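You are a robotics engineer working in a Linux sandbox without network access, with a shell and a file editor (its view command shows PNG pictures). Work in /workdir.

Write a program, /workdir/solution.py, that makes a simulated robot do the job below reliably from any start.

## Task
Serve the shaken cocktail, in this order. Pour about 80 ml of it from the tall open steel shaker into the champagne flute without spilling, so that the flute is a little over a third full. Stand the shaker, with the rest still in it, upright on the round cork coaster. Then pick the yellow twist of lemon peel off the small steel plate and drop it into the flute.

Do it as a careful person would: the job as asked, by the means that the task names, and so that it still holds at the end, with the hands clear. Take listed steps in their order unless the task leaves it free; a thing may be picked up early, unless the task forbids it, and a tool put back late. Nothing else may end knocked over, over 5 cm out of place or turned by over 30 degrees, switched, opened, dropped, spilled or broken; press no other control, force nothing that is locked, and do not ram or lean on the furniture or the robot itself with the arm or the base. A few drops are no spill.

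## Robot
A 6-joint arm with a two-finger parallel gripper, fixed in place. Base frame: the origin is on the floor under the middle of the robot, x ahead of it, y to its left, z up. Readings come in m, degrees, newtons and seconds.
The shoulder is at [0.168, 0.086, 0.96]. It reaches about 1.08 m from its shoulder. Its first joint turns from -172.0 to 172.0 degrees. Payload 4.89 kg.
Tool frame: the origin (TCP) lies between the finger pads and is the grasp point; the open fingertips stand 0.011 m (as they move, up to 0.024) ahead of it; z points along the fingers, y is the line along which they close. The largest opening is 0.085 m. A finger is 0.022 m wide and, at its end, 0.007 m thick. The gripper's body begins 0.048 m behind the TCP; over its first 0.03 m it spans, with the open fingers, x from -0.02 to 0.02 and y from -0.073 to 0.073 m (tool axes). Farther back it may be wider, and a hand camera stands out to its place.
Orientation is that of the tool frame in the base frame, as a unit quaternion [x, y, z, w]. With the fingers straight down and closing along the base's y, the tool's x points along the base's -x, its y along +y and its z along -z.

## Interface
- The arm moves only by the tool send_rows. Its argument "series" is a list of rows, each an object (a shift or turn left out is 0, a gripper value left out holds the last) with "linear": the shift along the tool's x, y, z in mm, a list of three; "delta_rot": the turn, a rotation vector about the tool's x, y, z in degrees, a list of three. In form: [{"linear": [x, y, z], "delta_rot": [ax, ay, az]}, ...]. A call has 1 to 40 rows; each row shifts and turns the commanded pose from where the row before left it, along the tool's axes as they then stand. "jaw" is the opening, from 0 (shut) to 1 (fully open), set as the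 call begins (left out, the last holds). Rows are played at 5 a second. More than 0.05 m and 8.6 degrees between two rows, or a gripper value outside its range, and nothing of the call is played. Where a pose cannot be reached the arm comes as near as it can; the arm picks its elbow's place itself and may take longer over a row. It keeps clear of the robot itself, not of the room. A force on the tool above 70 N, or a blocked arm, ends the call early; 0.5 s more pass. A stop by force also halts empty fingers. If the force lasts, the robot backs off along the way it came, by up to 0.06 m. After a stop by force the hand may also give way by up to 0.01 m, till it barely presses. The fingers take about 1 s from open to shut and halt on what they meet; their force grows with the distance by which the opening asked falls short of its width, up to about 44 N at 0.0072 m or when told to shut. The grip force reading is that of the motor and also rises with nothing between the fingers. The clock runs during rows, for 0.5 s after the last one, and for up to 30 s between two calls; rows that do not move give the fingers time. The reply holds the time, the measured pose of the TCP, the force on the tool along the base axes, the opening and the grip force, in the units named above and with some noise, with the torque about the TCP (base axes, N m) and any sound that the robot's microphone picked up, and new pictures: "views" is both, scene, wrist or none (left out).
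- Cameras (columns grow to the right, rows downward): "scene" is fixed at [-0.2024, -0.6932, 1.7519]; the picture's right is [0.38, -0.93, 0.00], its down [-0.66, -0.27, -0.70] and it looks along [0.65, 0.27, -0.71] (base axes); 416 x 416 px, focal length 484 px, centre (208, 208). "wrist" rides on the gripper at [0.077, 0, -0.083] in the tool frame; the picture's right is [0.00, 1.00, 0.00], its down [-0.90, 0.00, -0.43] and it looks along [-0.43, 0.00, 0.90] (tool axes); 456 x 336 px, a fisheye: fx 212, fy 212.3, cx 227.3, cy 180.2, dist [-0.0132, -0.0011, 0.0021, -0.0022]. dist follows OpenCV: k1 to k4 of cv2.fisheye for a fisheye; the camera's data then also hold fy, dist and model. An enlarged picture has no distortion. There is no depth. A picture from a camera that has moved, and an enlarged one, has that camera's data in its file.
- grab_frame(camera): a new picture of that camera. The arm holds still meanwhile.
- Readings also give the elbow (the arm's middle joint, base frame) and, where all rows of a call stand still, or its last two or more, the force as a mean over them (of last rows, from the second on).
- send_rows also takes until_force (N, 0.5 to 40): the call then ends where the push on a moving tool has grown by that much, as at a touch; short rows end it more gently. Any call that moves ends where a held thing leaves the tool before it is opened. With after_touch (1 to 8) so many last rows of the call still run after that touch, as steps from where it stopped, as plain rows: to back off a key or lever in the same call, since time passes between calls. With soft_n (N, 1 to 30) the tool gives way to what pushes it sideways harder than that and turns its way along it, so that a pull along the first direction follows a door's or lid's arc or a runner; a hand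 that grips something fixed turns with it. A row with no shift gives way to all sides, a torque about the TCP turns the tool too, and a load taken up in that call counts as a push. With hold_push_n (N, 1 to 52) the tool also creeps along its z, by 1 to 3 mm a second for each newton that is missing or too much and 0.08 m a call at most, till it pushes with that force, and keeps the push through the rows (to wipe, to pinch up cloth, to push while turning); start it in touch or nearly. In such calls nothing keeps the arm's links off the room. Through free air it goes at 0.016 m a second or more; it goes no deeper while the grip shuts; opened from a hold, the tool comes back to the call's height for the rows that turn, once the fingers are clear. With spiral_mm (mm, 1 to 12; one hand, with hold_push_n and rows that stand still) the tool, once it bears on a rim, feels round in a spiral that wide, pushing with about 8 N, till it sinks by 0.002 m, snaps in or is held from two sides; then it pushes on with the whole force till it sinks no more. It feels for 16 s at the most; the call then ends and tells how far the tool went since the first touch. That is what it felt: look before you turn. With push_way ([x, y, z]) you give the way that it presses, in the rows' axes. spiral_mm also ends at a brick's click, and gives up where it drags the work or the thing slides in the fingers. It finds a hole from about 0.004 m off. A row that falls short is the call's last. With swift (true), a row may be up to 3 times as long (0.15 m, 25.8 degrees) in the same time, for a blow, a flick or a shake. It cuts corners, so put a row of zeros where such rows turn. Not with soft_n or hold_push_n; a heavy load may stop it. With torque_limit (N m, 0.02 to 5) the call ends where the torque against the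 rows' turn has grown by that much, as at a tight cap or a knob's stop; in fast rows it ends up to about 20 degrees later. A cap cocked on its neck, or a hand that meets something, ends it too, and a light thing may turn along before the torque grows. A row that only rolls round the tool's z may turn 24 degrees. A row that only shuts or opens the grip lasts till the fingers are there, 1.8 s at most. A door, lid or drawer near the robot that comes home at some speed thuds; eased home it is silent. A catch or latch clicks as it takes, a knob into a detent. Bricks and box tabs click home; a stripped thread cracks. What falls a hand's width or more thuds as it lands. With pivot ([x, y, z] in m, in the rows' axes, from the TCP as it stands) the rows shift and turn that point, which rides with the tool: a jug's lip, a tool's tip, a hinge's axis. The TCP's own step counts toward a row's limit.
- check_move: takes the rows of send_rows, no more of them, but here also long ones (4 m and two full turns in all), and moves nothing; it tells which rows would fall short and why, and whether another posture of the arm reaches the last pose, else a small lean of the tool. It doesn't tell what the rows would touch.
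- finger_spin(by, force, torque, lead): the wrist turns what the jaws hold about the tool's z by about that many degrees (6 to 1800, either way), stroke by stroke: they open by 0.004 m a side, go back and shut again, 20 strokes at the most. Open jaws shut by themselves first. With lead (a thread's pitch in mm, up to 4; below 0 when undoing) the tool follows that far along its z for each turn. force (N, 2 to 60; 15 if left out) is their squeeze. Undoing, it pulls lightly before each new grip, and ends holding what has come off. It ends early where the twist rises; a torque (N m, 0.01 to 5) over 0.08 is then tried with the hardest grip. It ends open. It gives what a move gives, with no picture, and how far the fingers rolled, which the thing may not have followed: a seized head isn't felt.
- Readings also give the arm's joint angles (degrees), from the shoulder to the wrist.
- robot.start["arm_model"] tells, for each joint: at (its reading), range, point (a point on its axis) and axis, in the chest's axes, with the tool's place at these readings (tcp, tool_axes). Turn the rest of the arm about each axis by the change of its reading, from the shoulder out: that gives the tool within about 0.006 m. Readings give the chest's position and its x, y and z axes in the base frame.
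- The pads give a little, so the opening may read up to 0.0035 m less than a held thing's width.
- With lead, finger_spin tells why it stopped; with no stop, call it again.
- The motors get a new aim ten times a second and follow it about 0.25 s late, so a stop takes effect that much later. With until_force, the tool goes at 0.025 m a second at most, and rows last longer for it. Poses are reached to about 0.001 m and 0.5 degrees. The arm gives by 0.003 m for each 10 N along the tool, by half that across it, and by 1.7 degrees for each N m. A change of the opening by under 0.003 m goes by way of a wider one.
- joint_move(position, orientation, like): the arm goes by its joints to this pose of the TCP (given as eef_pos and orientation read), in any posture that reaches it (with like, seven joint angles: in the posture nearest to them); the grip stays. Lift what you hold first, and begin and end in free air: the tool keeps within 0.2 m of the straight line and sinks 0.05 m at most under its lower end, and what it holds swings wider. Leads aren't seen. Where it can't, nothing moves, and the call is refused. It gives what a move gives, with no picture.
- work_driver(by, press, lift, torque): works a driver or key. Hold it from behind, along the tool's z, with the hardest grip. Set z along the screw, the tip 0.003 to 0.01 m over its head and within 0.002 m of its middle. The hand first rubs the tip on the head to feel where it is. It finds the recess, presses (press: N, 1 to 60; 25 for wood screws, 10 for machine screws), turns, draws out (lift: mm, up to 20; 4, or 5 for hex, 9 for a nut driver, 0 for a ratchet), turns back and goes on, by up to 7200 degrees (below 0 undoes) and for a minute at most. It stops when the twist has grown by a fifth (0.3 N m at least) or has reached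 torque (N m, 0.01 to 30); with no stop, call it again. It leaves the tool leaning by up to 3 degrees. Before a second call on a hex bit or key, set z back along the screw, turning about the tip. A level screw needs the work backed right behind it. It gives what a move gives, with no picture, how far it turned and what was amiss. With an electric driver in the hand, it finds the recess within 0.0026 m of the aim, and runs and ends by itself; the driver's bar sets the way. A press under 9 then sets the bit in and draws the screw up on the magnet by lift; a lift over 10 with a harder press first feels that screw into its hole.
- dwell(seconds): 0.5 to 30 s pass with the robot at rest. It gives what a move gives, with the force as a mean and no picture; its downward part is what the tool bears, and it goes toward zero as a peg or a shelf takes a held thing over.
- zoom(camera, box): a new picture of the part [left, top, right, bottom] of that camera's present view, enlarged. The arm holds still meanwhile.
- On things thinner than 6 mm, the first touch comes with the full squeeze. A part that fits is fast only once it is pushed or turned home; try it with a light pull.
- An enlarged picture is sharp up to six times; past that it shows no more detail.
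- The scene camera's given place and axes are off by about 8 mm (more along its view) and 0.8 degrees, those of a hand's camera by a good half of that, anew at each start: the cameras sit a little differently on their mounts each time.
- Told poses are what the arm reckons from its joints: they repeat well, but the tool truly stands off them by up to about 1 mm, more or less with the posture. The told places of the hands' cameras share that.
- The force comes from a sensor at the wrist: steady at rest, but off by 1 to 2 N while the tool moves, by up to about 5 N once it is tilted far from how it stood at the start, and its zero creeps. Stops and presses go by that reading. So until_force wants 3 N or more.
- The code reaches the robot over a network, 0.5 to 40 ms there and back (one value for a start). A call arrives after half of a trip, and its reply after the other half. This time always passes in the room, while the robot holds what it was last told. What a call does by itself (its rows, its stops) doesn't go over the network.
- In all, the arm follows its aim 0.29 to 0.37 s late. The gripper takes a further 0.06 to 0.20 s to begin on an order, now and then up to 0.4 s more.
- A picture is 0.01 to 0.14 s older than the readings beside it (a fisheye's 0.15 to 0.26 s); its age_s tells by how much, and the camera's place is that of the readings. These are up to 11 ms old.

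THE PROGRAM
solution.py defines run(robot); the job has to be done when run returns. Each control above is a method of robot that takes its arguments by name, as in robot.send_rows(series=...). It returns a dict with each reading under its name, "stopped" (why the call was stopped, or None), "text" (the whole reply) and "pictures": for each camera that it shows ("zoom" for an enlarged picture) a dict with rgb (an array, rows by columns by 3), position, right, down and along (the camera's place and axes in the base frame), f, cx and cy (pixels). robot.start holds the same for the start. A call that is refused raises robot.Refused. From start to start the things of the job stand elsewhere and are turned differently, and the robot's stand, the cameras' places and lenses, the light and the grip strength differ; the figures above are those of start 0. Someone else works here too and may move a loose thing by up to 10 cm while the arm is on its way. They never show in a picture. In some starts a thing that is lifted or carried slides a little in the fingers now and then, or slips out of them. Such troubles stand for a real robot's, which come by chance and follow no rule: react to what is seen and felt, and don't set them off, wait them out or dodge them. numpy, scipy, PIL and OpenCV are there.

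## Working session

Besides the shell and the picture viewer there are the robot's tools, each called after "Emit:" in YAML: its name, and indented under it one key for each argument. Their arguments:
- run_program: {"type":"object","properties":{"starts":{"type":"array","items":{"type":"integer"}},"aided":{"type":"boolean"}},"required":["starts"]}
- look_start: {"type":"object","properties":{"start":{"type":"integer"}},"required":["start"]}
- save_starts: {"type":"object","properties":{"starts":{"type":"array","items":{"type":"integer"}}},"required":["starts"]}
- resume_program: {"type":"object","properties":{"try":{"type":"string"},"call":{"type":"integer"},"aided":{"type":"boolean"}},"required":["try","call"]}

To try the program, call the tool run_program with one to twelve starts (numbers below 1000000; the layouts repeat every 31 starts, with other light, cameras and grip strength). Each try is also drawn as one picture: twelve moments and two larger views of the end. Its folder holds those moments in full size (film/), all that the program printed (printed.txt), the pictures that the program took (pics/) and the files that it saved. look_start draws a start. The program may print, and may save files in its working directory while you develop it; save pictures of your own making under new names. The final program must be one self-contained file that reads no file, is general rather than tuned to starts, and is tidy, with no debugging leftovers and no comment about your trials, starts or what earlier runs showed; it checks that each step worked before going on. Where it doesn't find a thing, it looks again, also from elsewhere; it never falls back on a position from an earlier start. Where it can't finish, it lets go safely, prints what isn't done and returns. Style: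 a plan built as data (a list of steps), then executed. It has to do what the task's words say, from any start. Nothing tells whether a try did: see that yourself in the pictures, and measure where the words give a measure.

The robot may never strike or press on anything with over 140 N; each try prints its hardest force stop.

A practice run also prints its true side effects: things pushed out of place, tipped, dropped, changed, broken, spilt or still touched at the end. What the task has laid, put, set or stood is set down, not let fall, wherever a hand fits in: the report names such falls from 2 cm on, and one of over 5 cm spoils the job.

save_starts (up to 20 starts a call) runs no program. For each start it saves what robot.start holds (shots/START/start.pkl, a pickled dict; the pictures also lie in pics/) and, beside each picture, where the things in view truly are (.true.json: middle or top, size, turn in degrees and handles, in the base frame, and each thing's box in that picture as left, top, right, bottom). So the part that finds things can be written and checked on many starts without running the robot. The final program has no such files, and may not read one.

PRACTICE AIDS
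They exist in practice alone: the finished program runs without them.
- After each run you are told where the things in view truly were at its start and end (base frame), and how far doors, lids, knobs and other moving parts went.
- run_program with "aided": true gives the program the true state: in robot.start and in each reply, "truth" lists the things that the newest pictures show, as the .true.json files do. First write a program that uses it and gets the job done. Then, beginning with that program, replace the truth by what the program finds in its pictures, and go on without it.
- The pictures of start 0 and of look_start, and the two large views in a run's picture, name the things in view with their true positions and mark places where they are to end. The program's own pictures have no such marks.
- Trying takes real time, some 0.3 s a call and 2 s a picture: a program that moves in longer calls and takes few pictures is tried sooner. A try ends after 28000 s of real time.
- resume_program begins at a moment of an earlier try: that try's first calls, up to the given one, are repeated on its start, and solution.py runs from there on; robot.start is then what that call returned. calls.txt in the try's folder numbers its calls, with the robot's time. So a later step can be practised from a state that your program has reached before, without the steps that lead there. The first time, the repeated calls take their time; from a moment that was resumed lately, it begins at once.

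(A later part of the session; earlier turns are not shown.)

View /workdir/v/scene0.png

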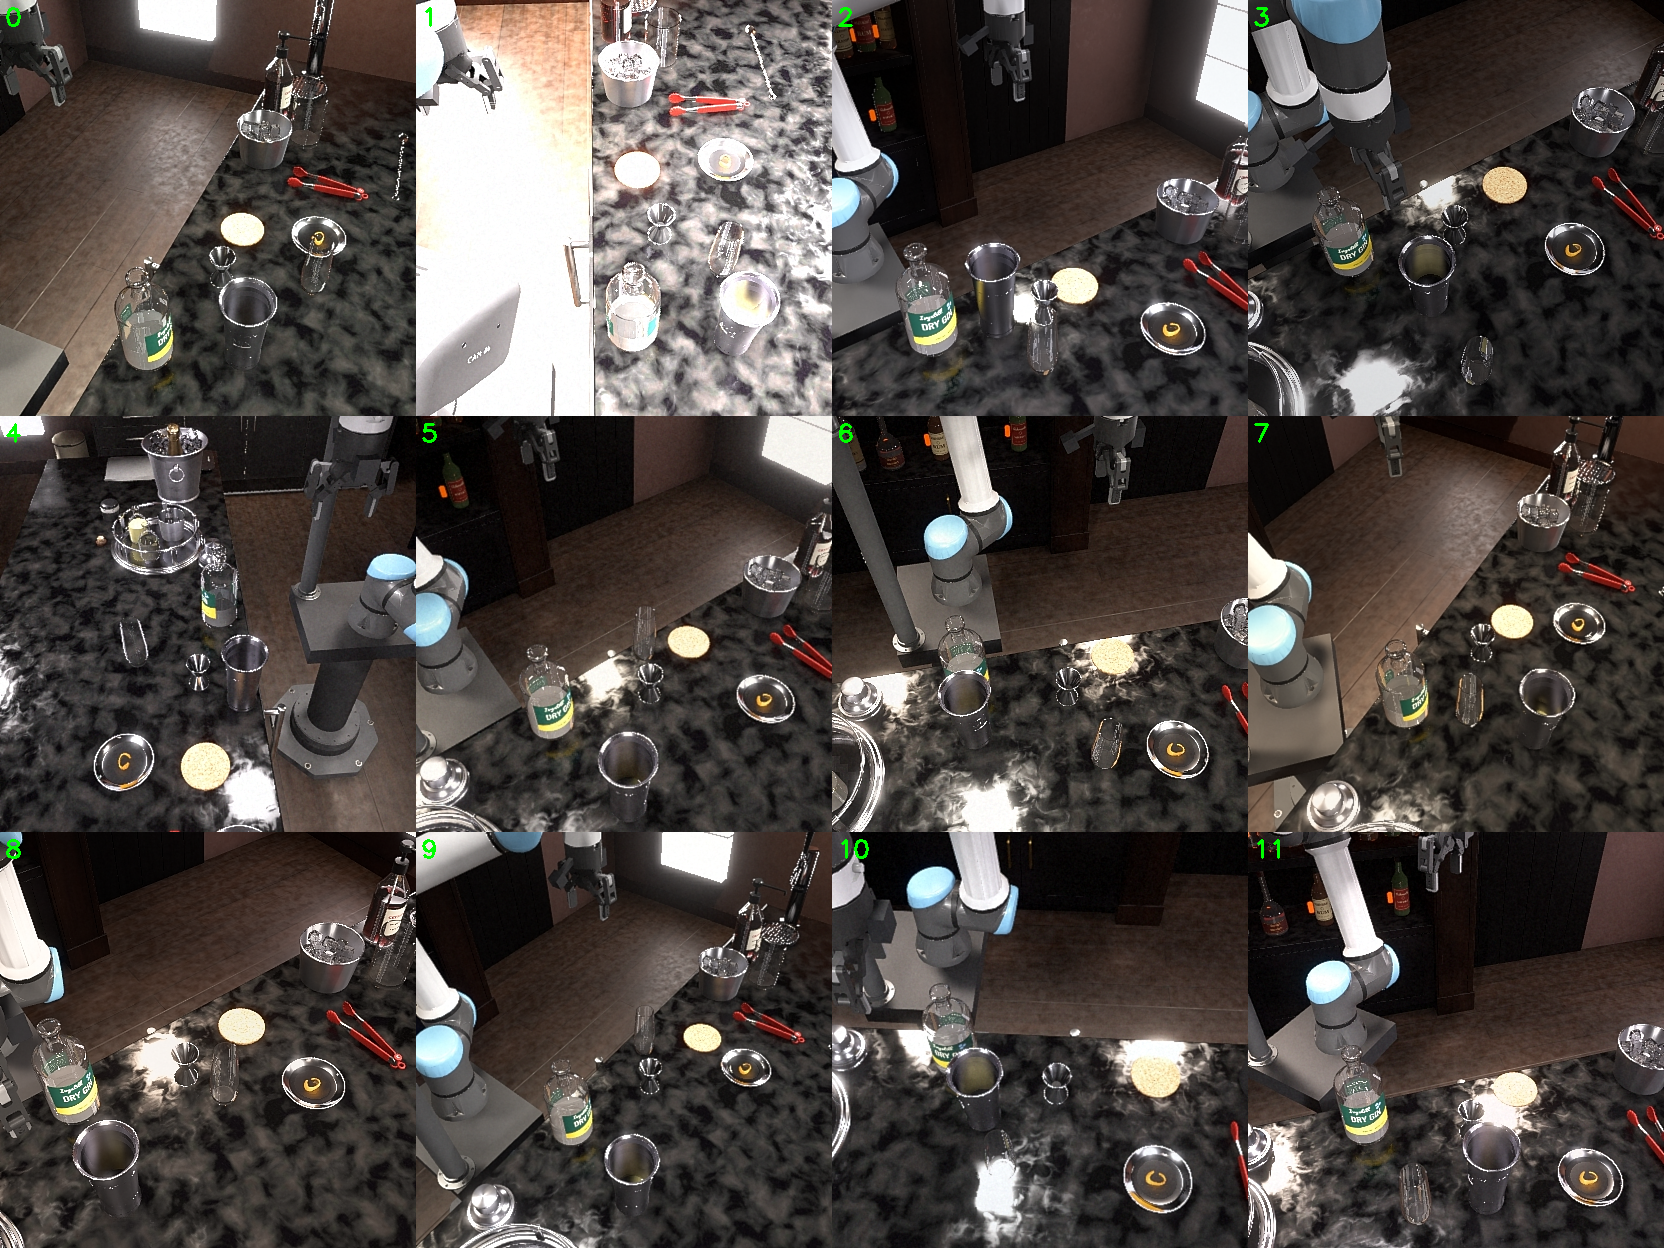

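View /workdir/v/scene1.png

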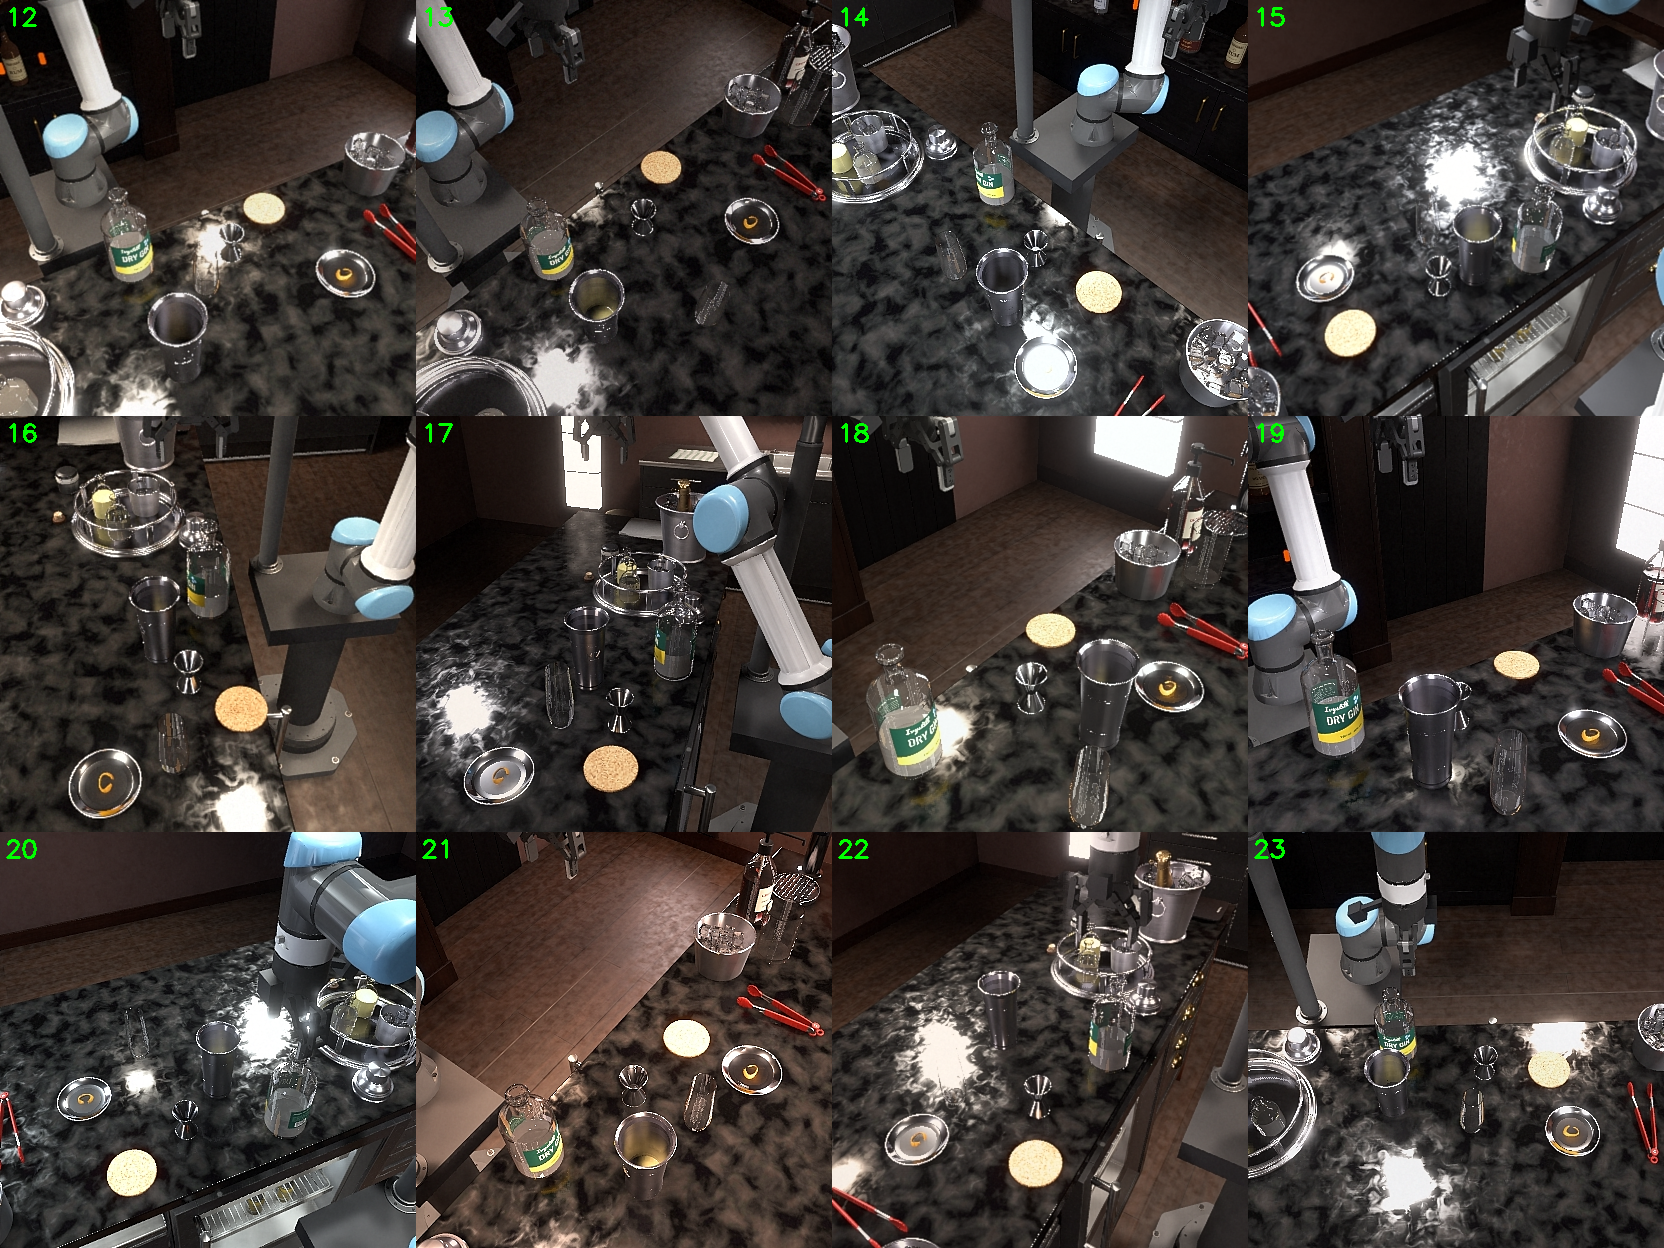

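View /workdir/v/scene2.png

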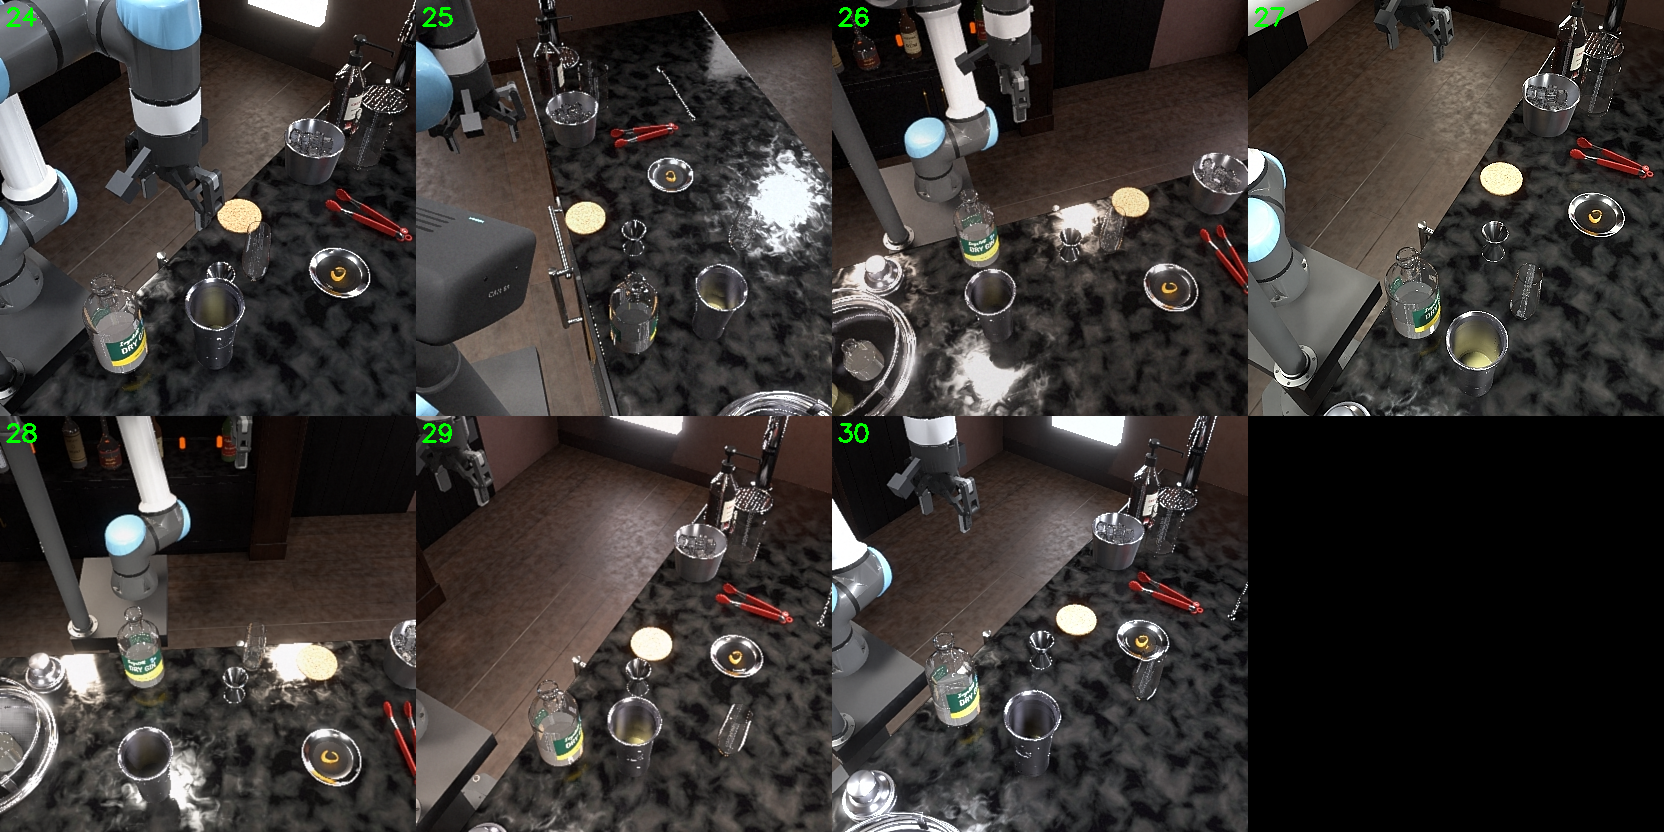

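View /workdir/v/wrist1.png

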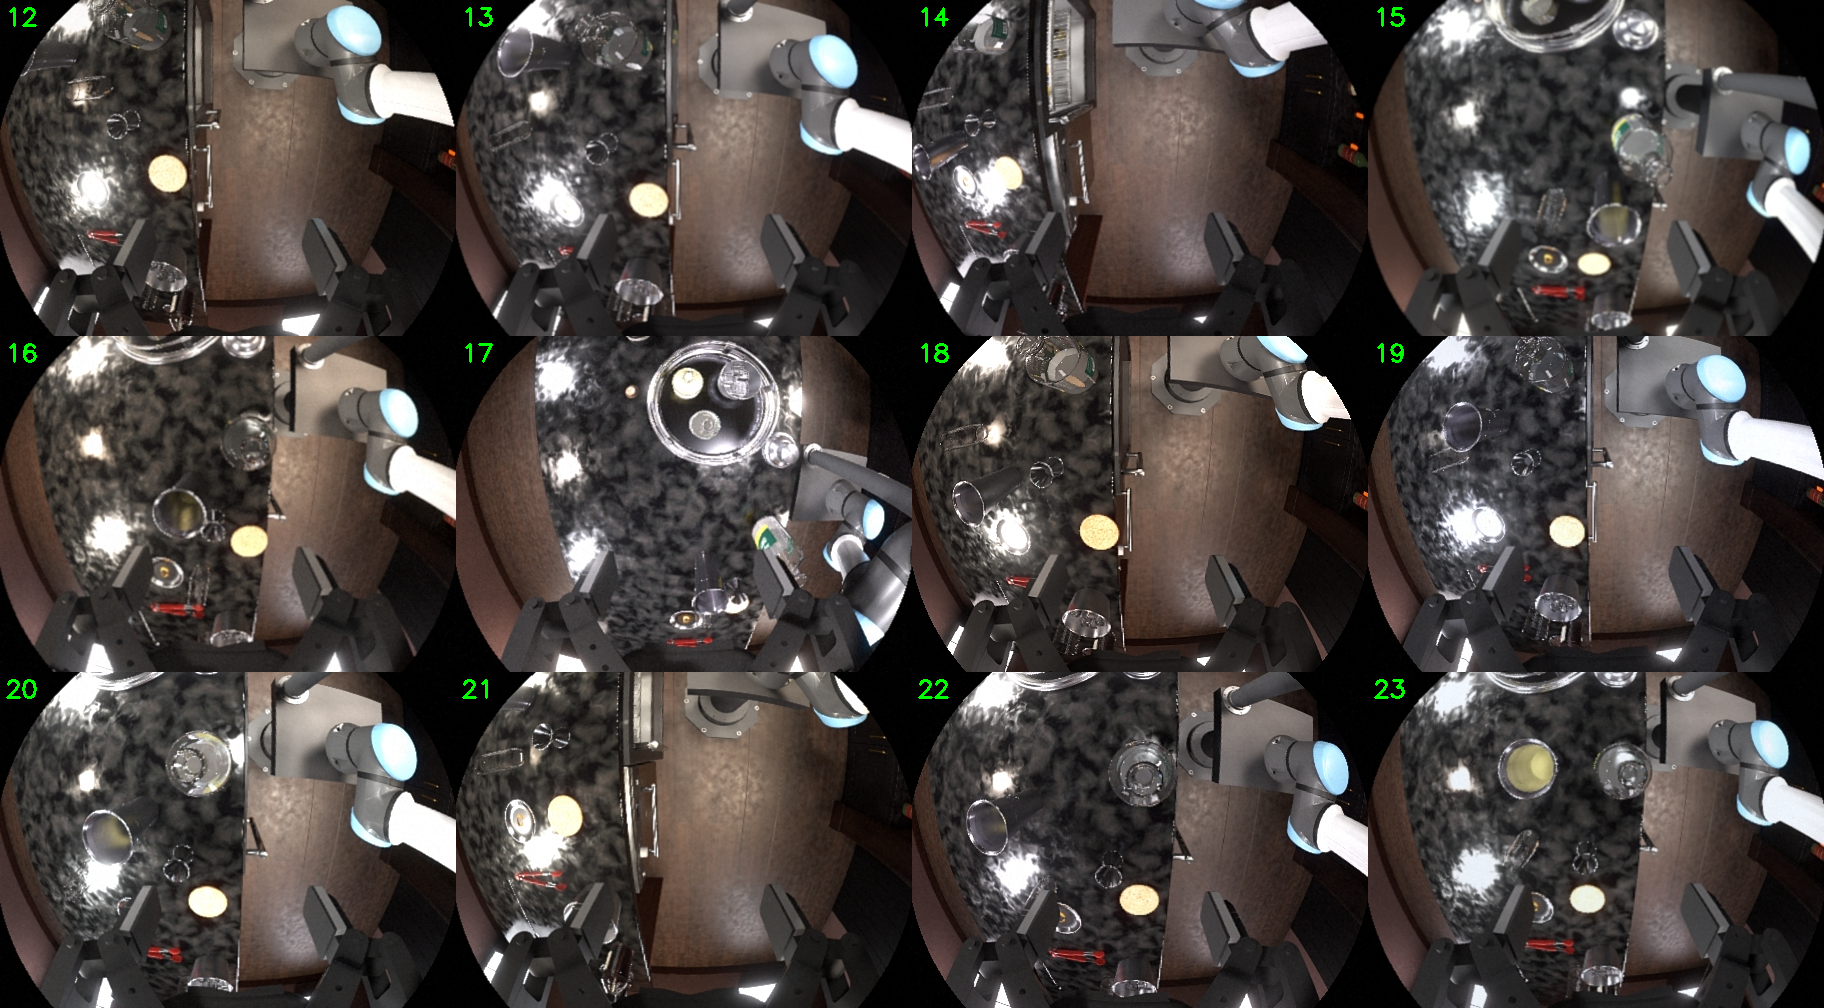

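```bash
cd /workdir; cat > dev/base.py <<'E'
import numpy as np, cv2, pickle, time
from scipy.spatial.transform import Rotation as Rot
UP=np.array([0,0,1.])
def unit(v): v=np.asarray(v,float); return v/np.linalg.norm(v)
def tool_frame(yaw,pitch):
    """fingers point along heading yaw, pitched down by pitch (deg); camera on top"""
    y,p=np.radians(yaw),np.radians(pitch)
    z=np.array([np.cos(y)*np.cos(p),np.sin(y)*np.cos(p),-np.sin(p)])
    x=np.array([np.cos(y)*np.sin(p),np.sin(y)*np.sin(p),np.cos(p)])
    return np.column_stack([x,np.cross(z,x),z])
class Arm:
    def __init__(s,robot):
        s.r=robot; s.last=robot.start; s.p,s.R=s.meas(); s.log=[]; s.truth={}
        s.note(robot.start)
    def note(s,o):
        for t in o.get('truth',[]) or []:
            s.truth[t['name']]=t
    def meas(s):
        return np.array(s.last['eef_pos']),Rot.from_quat(s.last['orientation']).as_matrix()
    def rows(s,poses):
        out=[];p,R=s.p,s.R
        for q,Q in poses:
            out.append({'linear':(R.T@(q-p)*1000).tolist(),'delta_rot':Rot.from_matrix(R.T@Q).as_rotvec(degrees=True).tolist()});p,R=q,Q
        return out
    def follow(s,poses,**k):
        for i in range(0,len(poses),40):
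            c=poses[i:i+40]
            s.last=s.r.send_rows(series=s.rows(c),**k); s.p,s.R=c[-1]
            if s.last['stopped']:
                print('STOP',s.last['stopped']); s.p,s.R=s.meas(); break
        return s.last
    def go(s,p,R=None,v=0.04,w=7,**k):
        R=s.R if R is None else R; p=np.array(p,float)
        rv=Rot.from_matrix(s.R.T@R).as_rotvec()
        n=int(np.ceil(1.5*max(np.linalg.norm(p-s.p)/v,np.degrees(np.linalg.norm(rv))/w,0.5)))
        t=np.arange(1,n+1)/n; t=3*t*t-2*t**3
        return s.follow([(s.p+(p-s.p)*a,s.R@Rot.from_rotvec(rv*a).as_matrix()) for a in t],**k)
    def jaw(s,w,n=6):
        s.last=s.r.send_rows(series=[{'linear':[0,0,0]}]*n,jaw=float(w)); return s.last
    def keep(s,o,tag):
        s.note(o)
        for c,p in o['pictures'].items():
            s.log.append(dict(tag=tag,cam=c,pic=p,p=o.get('eef_pos'),q=o.get('orientation'),j=o.get('joint angles'),truth=o.get('truth'),clock=o.get('clock')))
        return list(o['pictures'].values())[0]
    def grab(s,cam,tag=''): return s.keep(s.r.grab_frame(camera=cam),tag or cam)
    def zoom(s,cam,box,tag=''): return s.keep(s.r.zoom(camera=cam,box=[float(b) for b in box]),tag or cam+'z')
    def save(s): pickle.dump(s.log,open('log.pkl','wb'))
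def project(c,P):
    d=np.asarray(P,float)-c['position']; x,y,z=d@c['right'],d@c['down'],d@c['along']
    if c.get('model')=='fisheye':
        r=np.hypot(x,y)+1e-12; t=np.arctan2(r,z); k=c['dist']; t2=t*t
        td=t*(1+t2*(k[0]+t2*(k[1]+t2*(k[2]+t2*k[3]))))
        return np.stack([c['cx']+c['f']*td*x/r,c['cy']+c['fy']*td*y/r],-1)
    return np.stack([c['cx']+c['f']*x/z,c['cy']+c['f']*y/z],-1)
E
cat > dev/e1.py <<'E'
def run(robot):
    a=Arm(robot)
    print(robot.start.keys()); print(robot.start['truth'])
    T={t['name']:np.array(t['centre']) for t in robot.start['truth']}
    sc=robot.start['pictures']['scene']; wr=robot.start['pictures']['wrist']
    for n,h in [('cocktail shaker',60),('champagne flute',45),('lemon twist',35)]:
        u=project(sc,T[n]); z=a.zoom('scene',[u[0]-h,u[1]-h,u[0]+h,u[1]+h],n)
        print({k:(v.shape if k=='rgb' else v) for k,v in z.items()})
    for s in (0.5,1,2,2,5,10,10):
        o=robot.dwell(seconds=s); print(s,o['clock'],o['wrist_force'],o['torque'])
    print(o['text'])
    def look(tgt,yaw,cpitch,dist,half,tag):
        R=tool_frame(yaw,cpitch-25.5); al=R@np.array([-0.43,0,0.9028])
        p=tgt-al*dist-R@np.array([0.077,0,-0.083])
        o=a.go(p,R); print(tag,np.round(p,4),o['eef_pos'],o['joint angles'],o['clock'])
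        a.jaw(1,2)
        w=a.grab('wrist',tag+'_f')
        z=a.zoom('wrist',[227-half,180-half*336/456,227+half,180+half*336/456],tag)
        print({k:(v.shape if k=='rgb' else v) for k,v in z.items()})
    look(np.array([0.35,-0.6,0.92]),-90,90,0.5,140,'top')
    look(T['champagne flute'],-90,90,0.3,45,'ftop')
    look(T['lemon twist'],-90,90,0.3,45,'ttop')
    look(T['champagne flute'],-90,50,0.35,60,'fobl')
    look(T['cocktail shaker'],-120,45,0.4,70,'sobl')
    a.save()
E
cat dev/base.py dev/e1.py > solution.py
```

```text
(no output)
```

Emit:
run_program:
  starts: [0]
  aided: true

```text
start 0: the program ran to its end; ended at 52 s after 30 calls; force stops 0; side effects: none; picture: runs/004_start0/film.png
truly, at the start (base frame, m): cocktail shaker middle [0.233, -0.592, 1.008], turned -106.0 degrees; champagne flute middle [0.429, -0.678, 0.991], turned -103.0 degrees; coaster middle [0.531, -0.49, 0.923], turned 66.0 degrees; lemon twist middle [0.568, -0.659, 0.927], turned 0.0 degrees
truly, at the end (base frame, m): cocktail shaker middle [0.233, -0.592, 1.008], turned -106.0 degrees; champagne flute middle [0.429, -0.678, 0.991], turned -103.0 degrees; coaster middle [0.531, -0.49, 0.923], turned 66.0 degrees; lemon twist middle [0.568, -0.659, 0.927], turned 0.0 degrees; jigger middle [0.381, -0.495, 0.958], turned 0.0 degrees; Ivystill gin bottle middle [0.174, -0.428, 1.036], turned 6.0 degrees; garnish plate middle [0.57, -0.66, 0.926], turned 0.0 degrees; ice cube middle [0.764, -0.429, 1.007], turned 154.0 degrees; ice cube middle [0.766, -0.474, 1.007], turned -151.0 degrees
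2, 0.0, 0.01]
1 2.6 [0.0, 0.0, -0.3] [0.0, -0.01, 0.0]
2 5.2 [-0.3, -0.2, -0.2] [0.03, -0.03, 0.0]
2 7.7 [-0.3, -0.2, -0.2] [0.02, -0.04, 0.01]
5 13.2 [0.0, -0.5, 0.1] [0.07, 0.0, 0.01]
10 23.7 [0.1, -0.1, 0.2] [0.01, 0.01, 0.01]
10 34.2 [0.2, -0.3, -0.4] [0.03, 0.03, -0.01]
clock: 34.2
eef_pos: [0.3551, -0.1568, 1.3095]
orientation: [0.0, 1.0, 0.0, 0.0]
wrist_force: [0.2, -0.3, -0.4]
mean force: [0.22, -0.13, 0.01]
torque: [0.03, 0.03, -0.01]
opening: 0.0853
grip_force: 0.0
joint angles: [-51.7, -18.8, 0.0, 79.9, 61.1, 90.0, -51.6]
elbow: [-0.019, 0.112, 1.3618]
chest position: [0.0001, 0.0001, 0.9599]
chest axes: [[1.0, 0.0, 0.0], [0.0, 1.0, 0.0], [0.0, 0.0, 1.0]]
top [ 0.35   -0.566   1.3119] [0.35, -0.5663, 1.3112] [-72.1, 8.3, 0.0, 65.6, 98.2, 97.5, -163.6] 38.9
{'position': array([ 0.3495, -0.5995,  1.4195]), 'right': array([-1.    ,  0.0039, -0.0016]), 'down': array([0.0039, 1.    , 0.0017]), 'along': array([ 0.0016,  0.0017, -1.    ]), 'f': 260.0, 'cx': 228.6, 'cy': 228.2, 'age_s': 0.235, 'rgb': (456, 456, 3)}
ftop [ 0.429  -0.6441  1.1829] [0.4294, -0.6441, 1.1818] [-67.4, 21.7, 0.0, 67.4, 112.8, 99.5, -159.2] 41.9
{'position': array([ 0.4286, -0.6771,  1.2901]), 'right': array([-1.    ,  0.0037, -0.0015]), 'down': array([0.0037, 1.    , 0.0021]), 'along': array([ 0.0015,  0.0021, -1.    ]), 'f': 1047.9, 'cx': 229.2, 'cy': 228.8, 'age_s': 0.247, 'rgb': (456, 456, 3)}
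ttop [ 0.568  -0.6251  1.1189] [0.5685, -0.6244, 1.1177] [-56.3, 32.9, 0.0, 59.6, 113.9, 103.8, -148.7] 44.8
{'position': array([ 0.5672, -0.658 ,  1.2262]), 'right': array([-1.    ,  0.0038, -0.0014]), 'down': array([0.0038, 1.    , 0.0018]), 'along': array([ 0.0014,  0.0018, -1.    ]), 'f': 1047.9, 'cx': 229.2, 'cy': 228.8, 'age_s': 0.227, 'rgb': (456, 456, 3)}
fobl [ 0.429  -0.4965  1.1545] [0.4283, -0.4958, 1.154] [-53.9, 8.3, 0.0, 114.6, 183.5, 122.2, -163.2] 48.3
{'position': array([ 0.4279, -0.4525,  1.2584]), 'right': array([-1.e+00, -2.e-03, -6.e-04]), 'down': array([-0.0012,  0.7667, -0.6421]), 'along': array([ 0.0017, -0.6421, -0.7667]), 'f': 770.8, 'cx': 229.0, 'cy': 228.6, 'age_s': 0.238, 'rgb': (456, 456, 3)}
sobl [ 0.3482 -0.3924  1.1904] [0.3729, -0.4242, 1.1794] [-45.8, 2.5, 0.0, 116.9, 166.8, 148.0, -142.5] 51.1
{'position': array([ 0.391 , -0.3772,  1.2809]), 'right': array([-0.9338,  0.3578,  0.0074]), 'down': array([ 0.2549,  0.6795, -0.6879]), 'along': array([-0.2512, -0.6404, -0.7257]), 'f': 649.6, 'cx': 229.0, 'cy': 228.4, 'age_s': 0.238, 'rgb': (456, 456, 3)}
```

```bash
cd /workdir; ls runs/004_start0 runs/004_start0/pics; head -c 3500 runs/004_start0/printed.txt; cat runs/004_start0/calls.txt | cut -c1-150 | head -30; cat > dev/show.py <<'E'
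import pickle,sys,numpy as np,cv2
def sheet(ims,path,cols=3,size=None):
    h=max(i.shape[0] for i in ims); w=max(i.shape[1] for i in ims)
    ims=[np.pad(i,((0,h-i.shape[0]),(0,w-i.shape[1]),(0,0))) for i in ims]
    while len(ims)%cols: ims.append(ims[0]*0)
    im=np.vstack([np.hstack(ims[i:i+cols]) for i in range(0,len(ims),cols)])
    if size: im=cv2.resize(im,None,fx=size,fy=size,interpolation=cv2.INTER_AREA)
    cv2.imwrite(path,im[:,:,::-1])
if __name__=='__main__':
    L=pickle.load(open(sys.argv[1]+'/log.pkl','rb'))
    idx=eval(sys.argv[2]) if len(sys.argv)>2 else range(len(L))
    ims=[]
    for i in idx:
        im=L[i]['pic']['rgb'].copy(); cv2.putText(im,f"{i} {L[i]['tag']}",(4,16),0,0.5,(0,255,0),1); ims.append(im)
    sheet(ims,'v/s.png',int(sys.argv[3]) if len(sys.argv)>3 else 3,float(sys.argv[4]) if len(sys.argv)>4 else None)
E
python3 dev/show.py runs/004_start0 "[0,1,2,4,6,8,9,10,12]"
```

```text
runs/004_start0:
calls.txt
film
film.png
log.pkl
pics
printed.txt
solution.py

runs/004_start0/pics:
000_scene.json
000_scene.png
000_wrist.json
000_wrist.png
001_zoom.json
001_zoom.png
002_zoom.json
002_zoom.png
003_zoom.json
003_zoom.png
018_wrist.json
018_wrist.png
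019_zoom.json
019_zoom.png
022_wrist.json
022_wrist.png
023_zoom.json
023_zoom.png
027_wrist.json
027_wrist.png
028_zoom.json
028_zoom.png
031_wrist.json
031_wrist.png
032_zoom.json
032_zoom.png
036_wrist.json
036_wrist.png
037_zoom.json
037_zoom.png
dict_keys(['stopped', 'text', 'clock', 'eef_pos', 'orientation', 'wrist_force', 'torque', 'opening', 'grip_force', 'joint angles', 'elbow', 'chest position', 'chest axes', 'truth', 'pictures', 'arm_model'])
[{'name': 'cocktail shaker', 'centre': [0.233, -0.592, 1.008], 'size': [0.094, 0.094, 0.176], 'yaw': -106.0, 'tilt': 0, 'foot_top_z': [0.92, 1.096]}, {'name': 'champagne flute', 'centre': [0.429, -0.678, 0.991], 'size': [0.054, 0.054, 0.143], 'yaw': -103.0, 'tilt': 0, 'foot_top_z': [0.92, 1.063]}, {'name': 'coaster', 'centre': [0.531, -0.49, 0.923], 'size': [0.1, 0.1, 0.006], 'yaw': 66.0, 'tilt': 0, 'foot_top_z': [0.92, 0.926]}, {'name': 'lemon twist', 'centre': [0.568, -0.659, 0.927], 'size': [0.035, 0.026, 0.009], 'yaw': 0.0, 'tilt': 2, 'foot_top_z': [0.922, 0.932]}]
{'position': array([-0.2024, -0.6932,  1.7519]), 'right': array([ 0.3786, -0.9255,  0.    ]), 'down': array([-0.6595, -0.2698, -0.7016]), 'along': array([ 0.6493,  0.2656, -0.7126]), 'f': 1678.9, 'cx': 65.5, 'cy': -207.0, 'age_s': 0.107, 'rgb': (416, 416, 3)}
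{'position': array([-0.2024, -0.6932,  1.7519]), 'right': array([ 0.3786, -0.9255,  0.    ]), 'down': array([-0.6595, -0.2698, -0.7016]), 'along': array([ 0.6493,  0.2656, -0.7126]), 'f': 2238.5, 'cx': -318.5, 'cy': -57.3, 'age_s': 0.093, 'rgb': (416, 416, 3)}
{'position': array([-0.2024, -0.6932,  1.7519]), 'right': array([ 0.3786, -0.9255,  0.    ]), 'down': array([-0.6595, -0.2698, -0.7016]), 'along': array([ 0.6493,  0.2656, -0.7126]), 'f': 2878.0, 'cx': -474.2, 'cy': 46.9, 'age_s': 0.123, 'rgb': (416, 416, 3)}
0.5 1.1 [0.0, 0.2, -0.2] [-0.02, 0.0, 0.01]
1 2.6 [0.0, 0.0, -0.3] [0.0, -0.01, 0.0]
2 5.2 [-0.3, -0.2, -0.2] [0.03, -0.03, 0.0]
2 7.7 [-0.3, -0.2, -0.2] [0.02, -0.04, 0.01]
5 13.2 [0.0, -0.5, 0.1] [0.07, 0.0, 0.01]
10 23.7 [0.1, -0.1, 0.2] [0.01, 0.01, 0.01]
10 34.2 [0.2, -0.3, -0.4] [0.03, 0.03, -0.01]
clock: 34.2
eef_pos: [0.3551, -0.1568, 1.3095]
orientation: [0.0, 1.0, 0.0, 0.0]
wrist_force: [0.2, -0.3, -0.4]
mean force: [0.22, -0.13, 0.01]
torque: [0.03, 0.03, -0.01]
opening: 0.0853
grip_force: 0.0
joint angles: [-51.7, -18.8, 0.0, 79.9, 61.1, 90.0, -51.6]
elbow: [-0.019, 0.112, 1.3618]
chest position: [0.0001, 0.0001, 0.9599]
chest axes: [[1.0, 0.0, 0.0], [0.0, 1.0, 0.0], [0.0, 0.0, 1.0]]
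top [ 0.35   -0.566   1.3119] [0.35, -0.5663, 1.3112] [-72.1, 8.3, 0.0, 65.6, 98.2, 97.5, -163.6] 38.9
{'position': array([ 0.3495, -0.5995,  1.4195]), 'right': array([-1.    ,  0.0039, -0.0016]), 'down': array([0.0039, 1.    , 0.0017]), 'along': array([ 0.0016,  0.0017, -1.    ]), 'f': 260.0, 'cx': 228.6, 'cy': 228.2, 'age_s': 0.235, 'rgb': (456, 456, 3)}
ftop [ 0.429  -0.6441  1.1829] [0.4294, -0.6441, 1.1818] [-67.4, 21.7, 0.0, 67.4, 112.8, 99.5, -159.2] 41.9
{'position': array([ 0.4286, -0.6771,  1.2901]), 'right': array([-1.    ,  0.0037, -0.0015]), 'down': array([0.0037, 1.    , 0.0021]), 'along': array([ 0.0015,  0.0021, -1.    ]), 'f': 1047.9, 'cx': 229.2, 'cy': 228.8, 'age_s': 0.247, 'rgb': (456, 456, 3)}
ttop [ 0.568  -0.6251  1.1189] [0.5685, -0.6244, 1.1177] [-56.3, 32.9, 0.0, 59.6, 113.9, 103.8, -148.7] 44.8
{'position': array([ 0.5672, -0.658 ,  1.2262]), 'right': array([-1.    ,  0.0038, -0.0014]), 'down': array([0.0038, 1.    , 0.0018]), 'along': array([ 0.0014,  0.0018, -1.    ]), 'f': 1047.9, 'cx': 229.2, 'cy': 228.8, 'age_s': 0.227, 'rgb': (456, 456, 3)}
fobl [ 0.429  -0.4965  1.1545] [0.4283, -0.4958, 1.154] [-53.9, 8.3, 0.0, 114.6, 183.5, 122.2, -163.2] 48.3
{'position': array([ 0.4279, -0.41 0.0 s zoom
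2 0.1 s zoom
3 0.1 s zoom
4 1.1 s dwell
5 2.6 s dwell
6 5.2 s dwell
7 7.7 s dwell
8 13.2 s dwell
9 23.7 s dwell
10 34.2 s dwell
11 38.9 s send_rows
12 39.9 s send_rows
13 39.9 s grab_frame
14 39.9 s zoom
15 41.9 s send_rows
16 43.0 s send_rows
17 43.0 s grab_frame
18 43.0 s zoom
19 44.8 s send_rows
20 45.9 s send_rows
21 45.9 s grab_frame
22 45.9 s zoom
23 48.3 s send_rows
24 49.3 s send_rows
25 49.4 s grab_frame
26 49.4 s zoom
27 51.1 s send_rows
28 52.1 s send_rows
29 52.2 s grab_frame
30 52.2 s zoom
```

View /workdir/v/s.png

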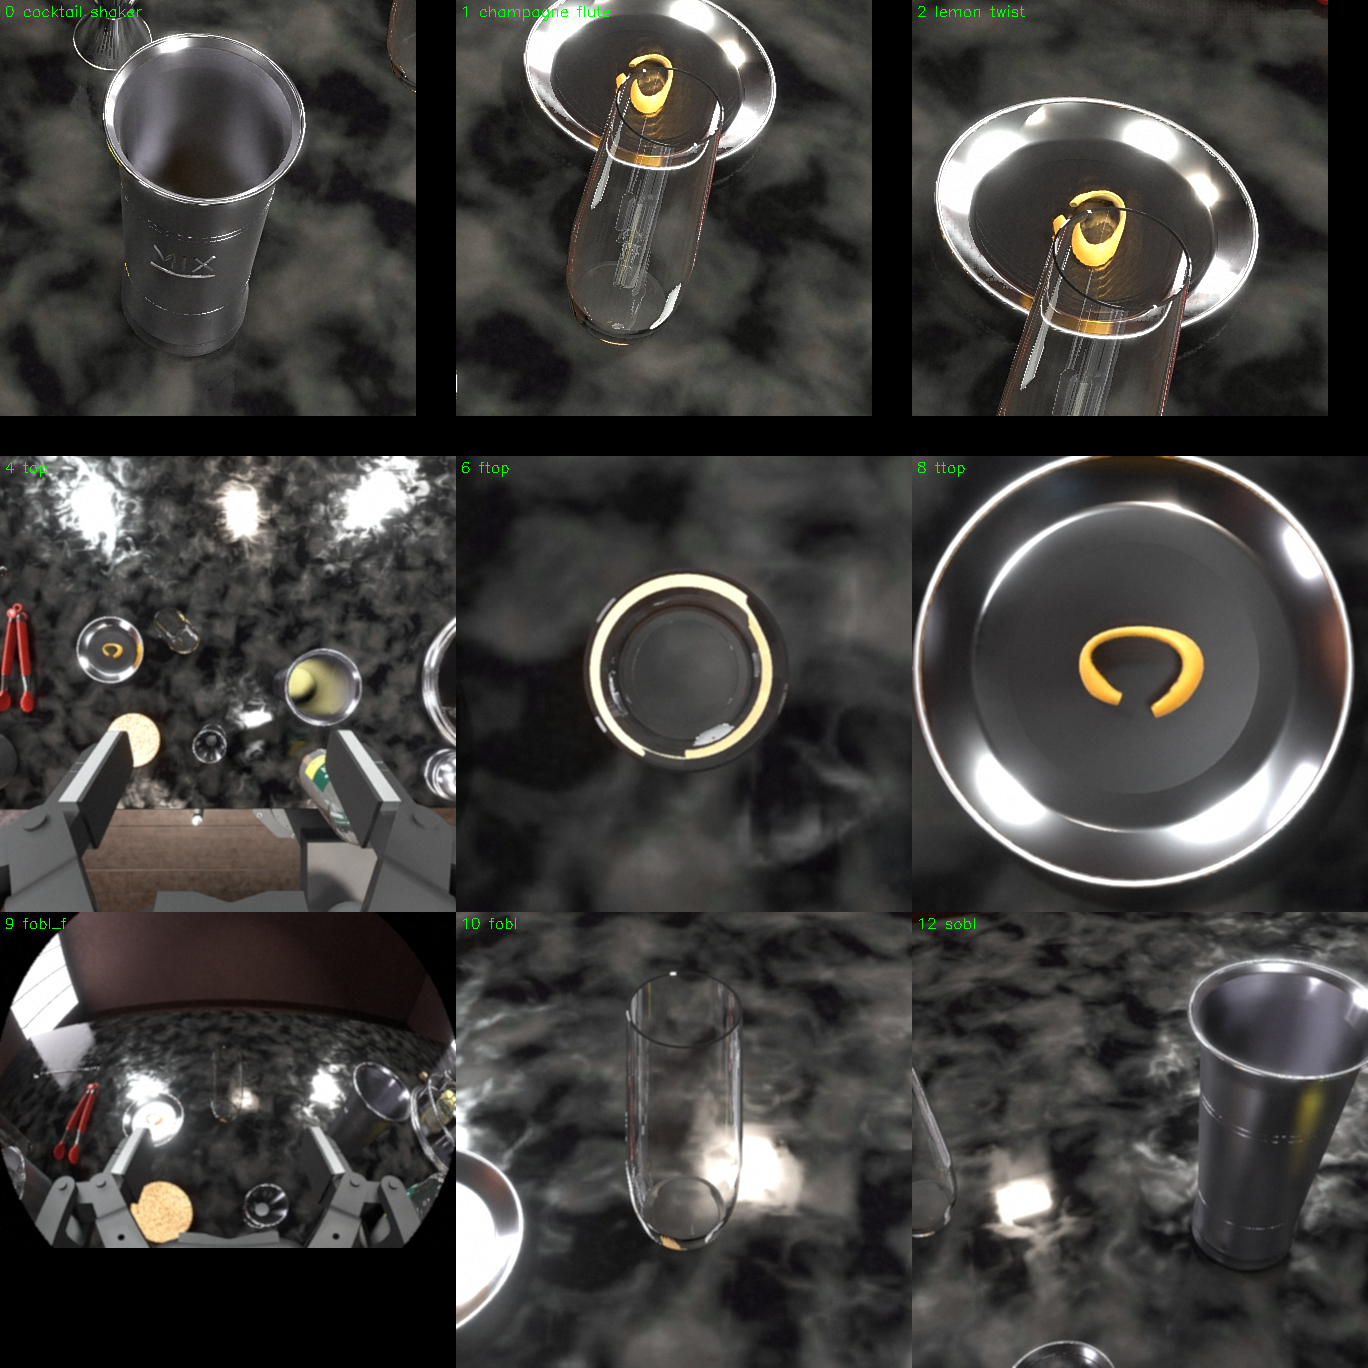

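```bash
cd /workdir; cat > dev/kin.py <<'E'
B=np.array([0.06,0,0.96]); L_UP,L_FORE,D_SIDE,D_W,D_TOOL=0.425,0.392,0.134,0.1,0.242
LIM=np.array([[-170,170],[-95,112],[2,164],[-66,273],[-170,170],[-175,175.]])
def ik(p,R,sign):
    p=np.asarray(p,float); z=R[...,2]; x=R[...,0]
    C=p-D_TOOL*z-B
    r=np.hypot(C[...,0],C[...,1])
    q1=np.arctan2(C[...,1],C[...,0])-np.arcsin(np.clip(D_SIDE/r,-1,1))
    e=np.stack([np.cos(q1),np.sin(q1),0*q1],-1); l=np.stack([-np.sin(q1),np.cos(q1),0*q1],-1)
    dot=lambda a,b:(a*b).sum(-1)
    q5=sign*np.arccos(np.clip(dot(z,l),-1,1))
    phi=np.arctan2(sign*dot(z,e),-sign*z[...,2])
    u=np.cos(phi)[...,None]*e+np.sin(phi)[...,None]*UP
    q6=np.arctan2(dot(x,np.cross(z,-u)),dot(x,-u))
    W=C-D_W*u; a,h=dot(W,e),W[...,2]
    c=(a*a+h*h-L_UP**2-L_FORE**2)/(2*L_UP*L_FORE)
    q3=np.arccos(np.clip(c,-1,1))
    q2=np.arctan2(a,h)-np.arctan2(L_FORE*np.sin(q3),L_UP+L_FORE*np.cos(q3))
    q=np.degrees(np.stack([q1,q2,q3,phi+q2+q3,q5,q6],-1))
    q[...,3]=(q[...,3]+76)%360-76
    return q
def links(q):
    q=np.radians(q); q1,q2,q3,q4,q5,q6=[q[...,i,None] for i in range(6)]
    e=np.concatenate([np.cos(q1),np.sin(q1),0*q1],-1); l=np.concatenate([-np.sin(q1),np.cos(q1),0*q1],-1)
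    E=B+L_UP*(np.sin(q2)*e+np.cos(q2)*UP)
    W=E+L_FORE*(np.sin(q2+q3)*e+np.cos(q2+q3)*UP)
    ph=q4-q2-q3; u=np.cos(ph)*e+np.sin(ph)*UP; d=np.sin(ph)*e-np.cos(ph)*UP
    C=W+D_SIDE*l+D_W*u; z=np.cos(q5)*l+np.sin(q5)*d
    x=-np.cos(q6)*u+np.sin(q6)*np.cross(z,-u)
    return dict(e=e,l=l,E=E,W=W,u=u,C=C,p=C+D_TOOL*z,R=np.stack([x,np.cross(z,x),z],-1))
def balls(q):
    k=links(q); l,E,W,u,C,p,R=[k[n] for n in 'l E W u C p R'.split()]
    segs=[(B+0.138*l,E+0.138*l,0.055,9),(E+0.14*l,E+0.02*l,0.06,3),(E+0.007*l,W+0.007*l,0.042,10),(W-0.015*l,W+0.127*l,0.042,4),(C-0.12*u,C,0.042,4),(C-0.02*R[...,2],C+0.16*R[...,2],0.042,6)]
    P=[];r=[]
    for a,b,rad,n in segs:
        for t in np.linspace(0,1,n): P.append(a+(b-a)*t); r.append(rad)
    for v,rad in [((0.077,0,-0.095),0.03)]+[((0,s*y,z),rad) for s in (-1,1) for y,z,rad in [(0.052,-0.065,0.025),(0.055,-0.035,0.02),(0.05,0,0.016)]]:
        P.append(p+R@np.array(v)); r.append(rad)
    return np.stack(P,-2),np.array(r)
E
cat > dev/feas.py <<'E'
exec(open('dev/base.py').read()); exec(open('dev/kin.py').read())
import json
def layout(s):
    T={}
    for cam in ['scene','wrist']:
        for t in json.load(open(f'shots/{s}/pics/000_{cam}.true.json'))['things']: T[t['name']]=t
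    tw=T['lemon twist']; Rz=Rot.from_euler('z',tw['yaw'],degrees=True).as_matrix()[:2,:2]
    f=lambda x,y: np.array(tw['centre'][:2])+Rz@(np.array([x,y])-[0.568,-0.659])
    obs=[(f(.174,-.428),.046,.17),(f(.174,-.428),.02,.232),(f(.381,-.495),.026,.076),(f(-.06,-.428),.046,.09),(f(-.162,-.598),.154,.125),(f(.79,-.44),.07,.12),(f(.95,-.42),.06,.32),(f(.57,-.66),.062,.012)]
    return {k.split()[-1]:np.array(v['centre']) for k,v in T.items()},obs
def clear(P,r,obs):
    d=(P[...,2]-0.92-r).min(-1)+0.02
    for c,rad,h in obs:
        a=np.maximum(np.linalg.norm(P[...,:2]-c,axis=-1)-rad,0); b=np.maximum(P[...,2]-0.92-h,0)
        d=np.minimum(d,(np.hypot(a,b)-r).min(-1))
    return d
def okq(q): return ((q>LIM[:,0]+4)&(q<LIM[:,1]-4)).all(-1)&(q[...,2]>15)&(abs(q[...,4])>15)&(abs(q[...,4])<145)
if __name__=='__main__':
  print(ik(np.array([0.3551,-0.1569,1.3095]),np.diag([-1.,1,-1]),1), ik(np.array([0.429,-0.4965,1.1545]),tool_frame(-90,24.5),1))
  H=np.arange(-180,180,10); Rs=np.array([tool_frame(h,0) for h in H])
  for s in range(31):
    T,obs=layout(s); fl=(T['flute'][:2],.027,.143)
    line=f'{s:2d}'
    for sign in (1,-1):
      for name,o in (('shaker',obs+[fl]),('coaster',obs+[fl])):
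        p=np.append(T[name][:2],1.01); d=np.ones(len(H))
        for back,up in ((0,0),(0.04,0),(0.08,0),(0.08,0.1),(0,0.1)):
            q=ik(p-back*Rs[...,2]+up*UP,Rs,sign); P,r=balls(q); d=np.minimum(d,np.where(okq(q),clear(P,r,o),-1))
        line+=' |'+''.join('#' if x>0.04 else '+' if x>0.02 else '.' for x in d)
    print(line)
E
python3 dev/feas.py
```

```text
[-51.63557777 -18.82283896  79.95922905  61.13639008  90.
 -51.63557777] [ -53.72330481    8.45665953  114.38282316  183.36006529  122.57551559
 -163.07169872]
 0 |.................................... |.................................... |.................................... |....................................
 1 |.................................... |.................................... |.................................... |....................................
 2 |.................................... |.................................... |.................................... |....................................
 3 |.................................... |.................................... |.................................... |....................................
 4 |.................................... |.................................... |.................................... |....................................
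 5 |.................................... |.................................... |.................................... |....................................
 6 |.................................... |.................................... |.................................... |....................................
 7 |.................................... |.................................... |.................................... |....................................
 8 |.................................... |.................................... |.................................... |....................................
 9 |.................................... |.................................... |.................................... |....................................
10 |.................................... |.................................... |.................................... |....................................
11 |.................................... |.................................... |.................................... |....................................
12 |.................................... |.................................... |.................................... |....................................
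13 |.................................... |.................................... |.................................... |....................................
14 |.................................... |.................................... |.................................... |....................................
15 |.................................... |.................................... |.................................... |....................................
16 |.................................... |.................................... |.................................... |....................................
17 |.................................... |.................................... |.................................... |....................................
18 |.................................... |.................................... |.................................... |....................................
19 |.................................... |.................................... |.................................... |....................................
20 |.................................... |.................................... |.................................... |....................................
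21 |.................................... |.................................... |.................................... |....................................
22 |.................................... |.................................... |.................................... |....................................
23 |.................................... |.................................... |.................................... |....................................
24 |.................................... |.................................... |.................................... |....................................
25 |.................................... |.................................... |.................................... |....................................
26 |.................................... |.................................... |.................................... |....................................
27 |.................................... |.................................... |.................................... |....................................
28 |.................................... |.................................... |.................................... |....................................
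29 |.................................... |.................................... |.................................... |....................................
30 |.................................... |.................................... |.................................... |....................................
```

```bash
cd /workdir; sed -i 's/d=(P\[...,2\]-0.92-r).min(-1)+0.02/d=(P[...,2]-0.92-r)[...,12:].min(-1)+0.02/' dev/feas.py; python3 dev/feas.py
```

```text
[-51.63557777 -18.82283896  79.95922905  61.13639008  90.
 -51.63557777] [ -53.72330481    8.45665953  114.38282316  183.36006529  122.57551559
 -163.07169872]
 0 |.................................... |.................................... |.................................... |.........###+.......................
 1 |.................................... |.................................... |.................................... |..........###+......................
 2 |.................................... |.................................... |.................................... |....................................
 3 |.................................... |.................................... |.................................... |..........####......................
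 4 |.................................... |.................................... |.........##++++..................... |.........#####......................
 5 |.................................... |.................................... |.................................... |....................................
 6 |.................................... |.................................... |.................................... |.........######.....................
 7 |.................................... |.................................... |.................................... |....................................
 8 |.................................... |.................................... |.................................... |..........###+......................
 9 |.................................... |.....................+.............. |.................................... |....................................
10 |.................................... |.................................... |.................................... |..........####+.....................
11 |.................................... |.................................... |.................................... |..............######................
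12 |.................................... |.................................... |.................................... |..........######....................
13 |.................................... |.................................... |.................................... |..........######....................
14 |.................................... |.................................... |.................................... |.........####+......................
15 |.................................... |.................................... |.................................... |.........#####......................
16 |......................+............. |..+................................. |.................................... |..........#+++++....................
17 |.................................... |.................................... |.................................... |.........++.........................
18 |.................................... |.................................... |.................................... |..........#####.....................
19 |.................................... |.................................... |.................................... |..........#####+....................
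20 |.................................... |.................................... |.................................... |..........###+......................
21 |.................................... |.................................... |.................................... |.........####+......................
22 |.................................... |.................................... |.................................... |.........###+++.....................
23 |.................................... |.................................... |.................................... |..........##+.......................
24 |.................................... |.................................... |.................................... |..........#####+....................
25 |.................................... |.................................... |.................................... |.........######.....................
26 |.................................... |.................................... |.................................... |...........####+....................
27 |.................................... |........................+++......... |.................................... |..........#####.....................
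28 |.................................... |.................................... |.................................... |..........##+.......................
29 |.................................... |.................................... |.................................... |..........+++.......................
30 |.................................... |.................................... |.................................... |.........###+.......................
```

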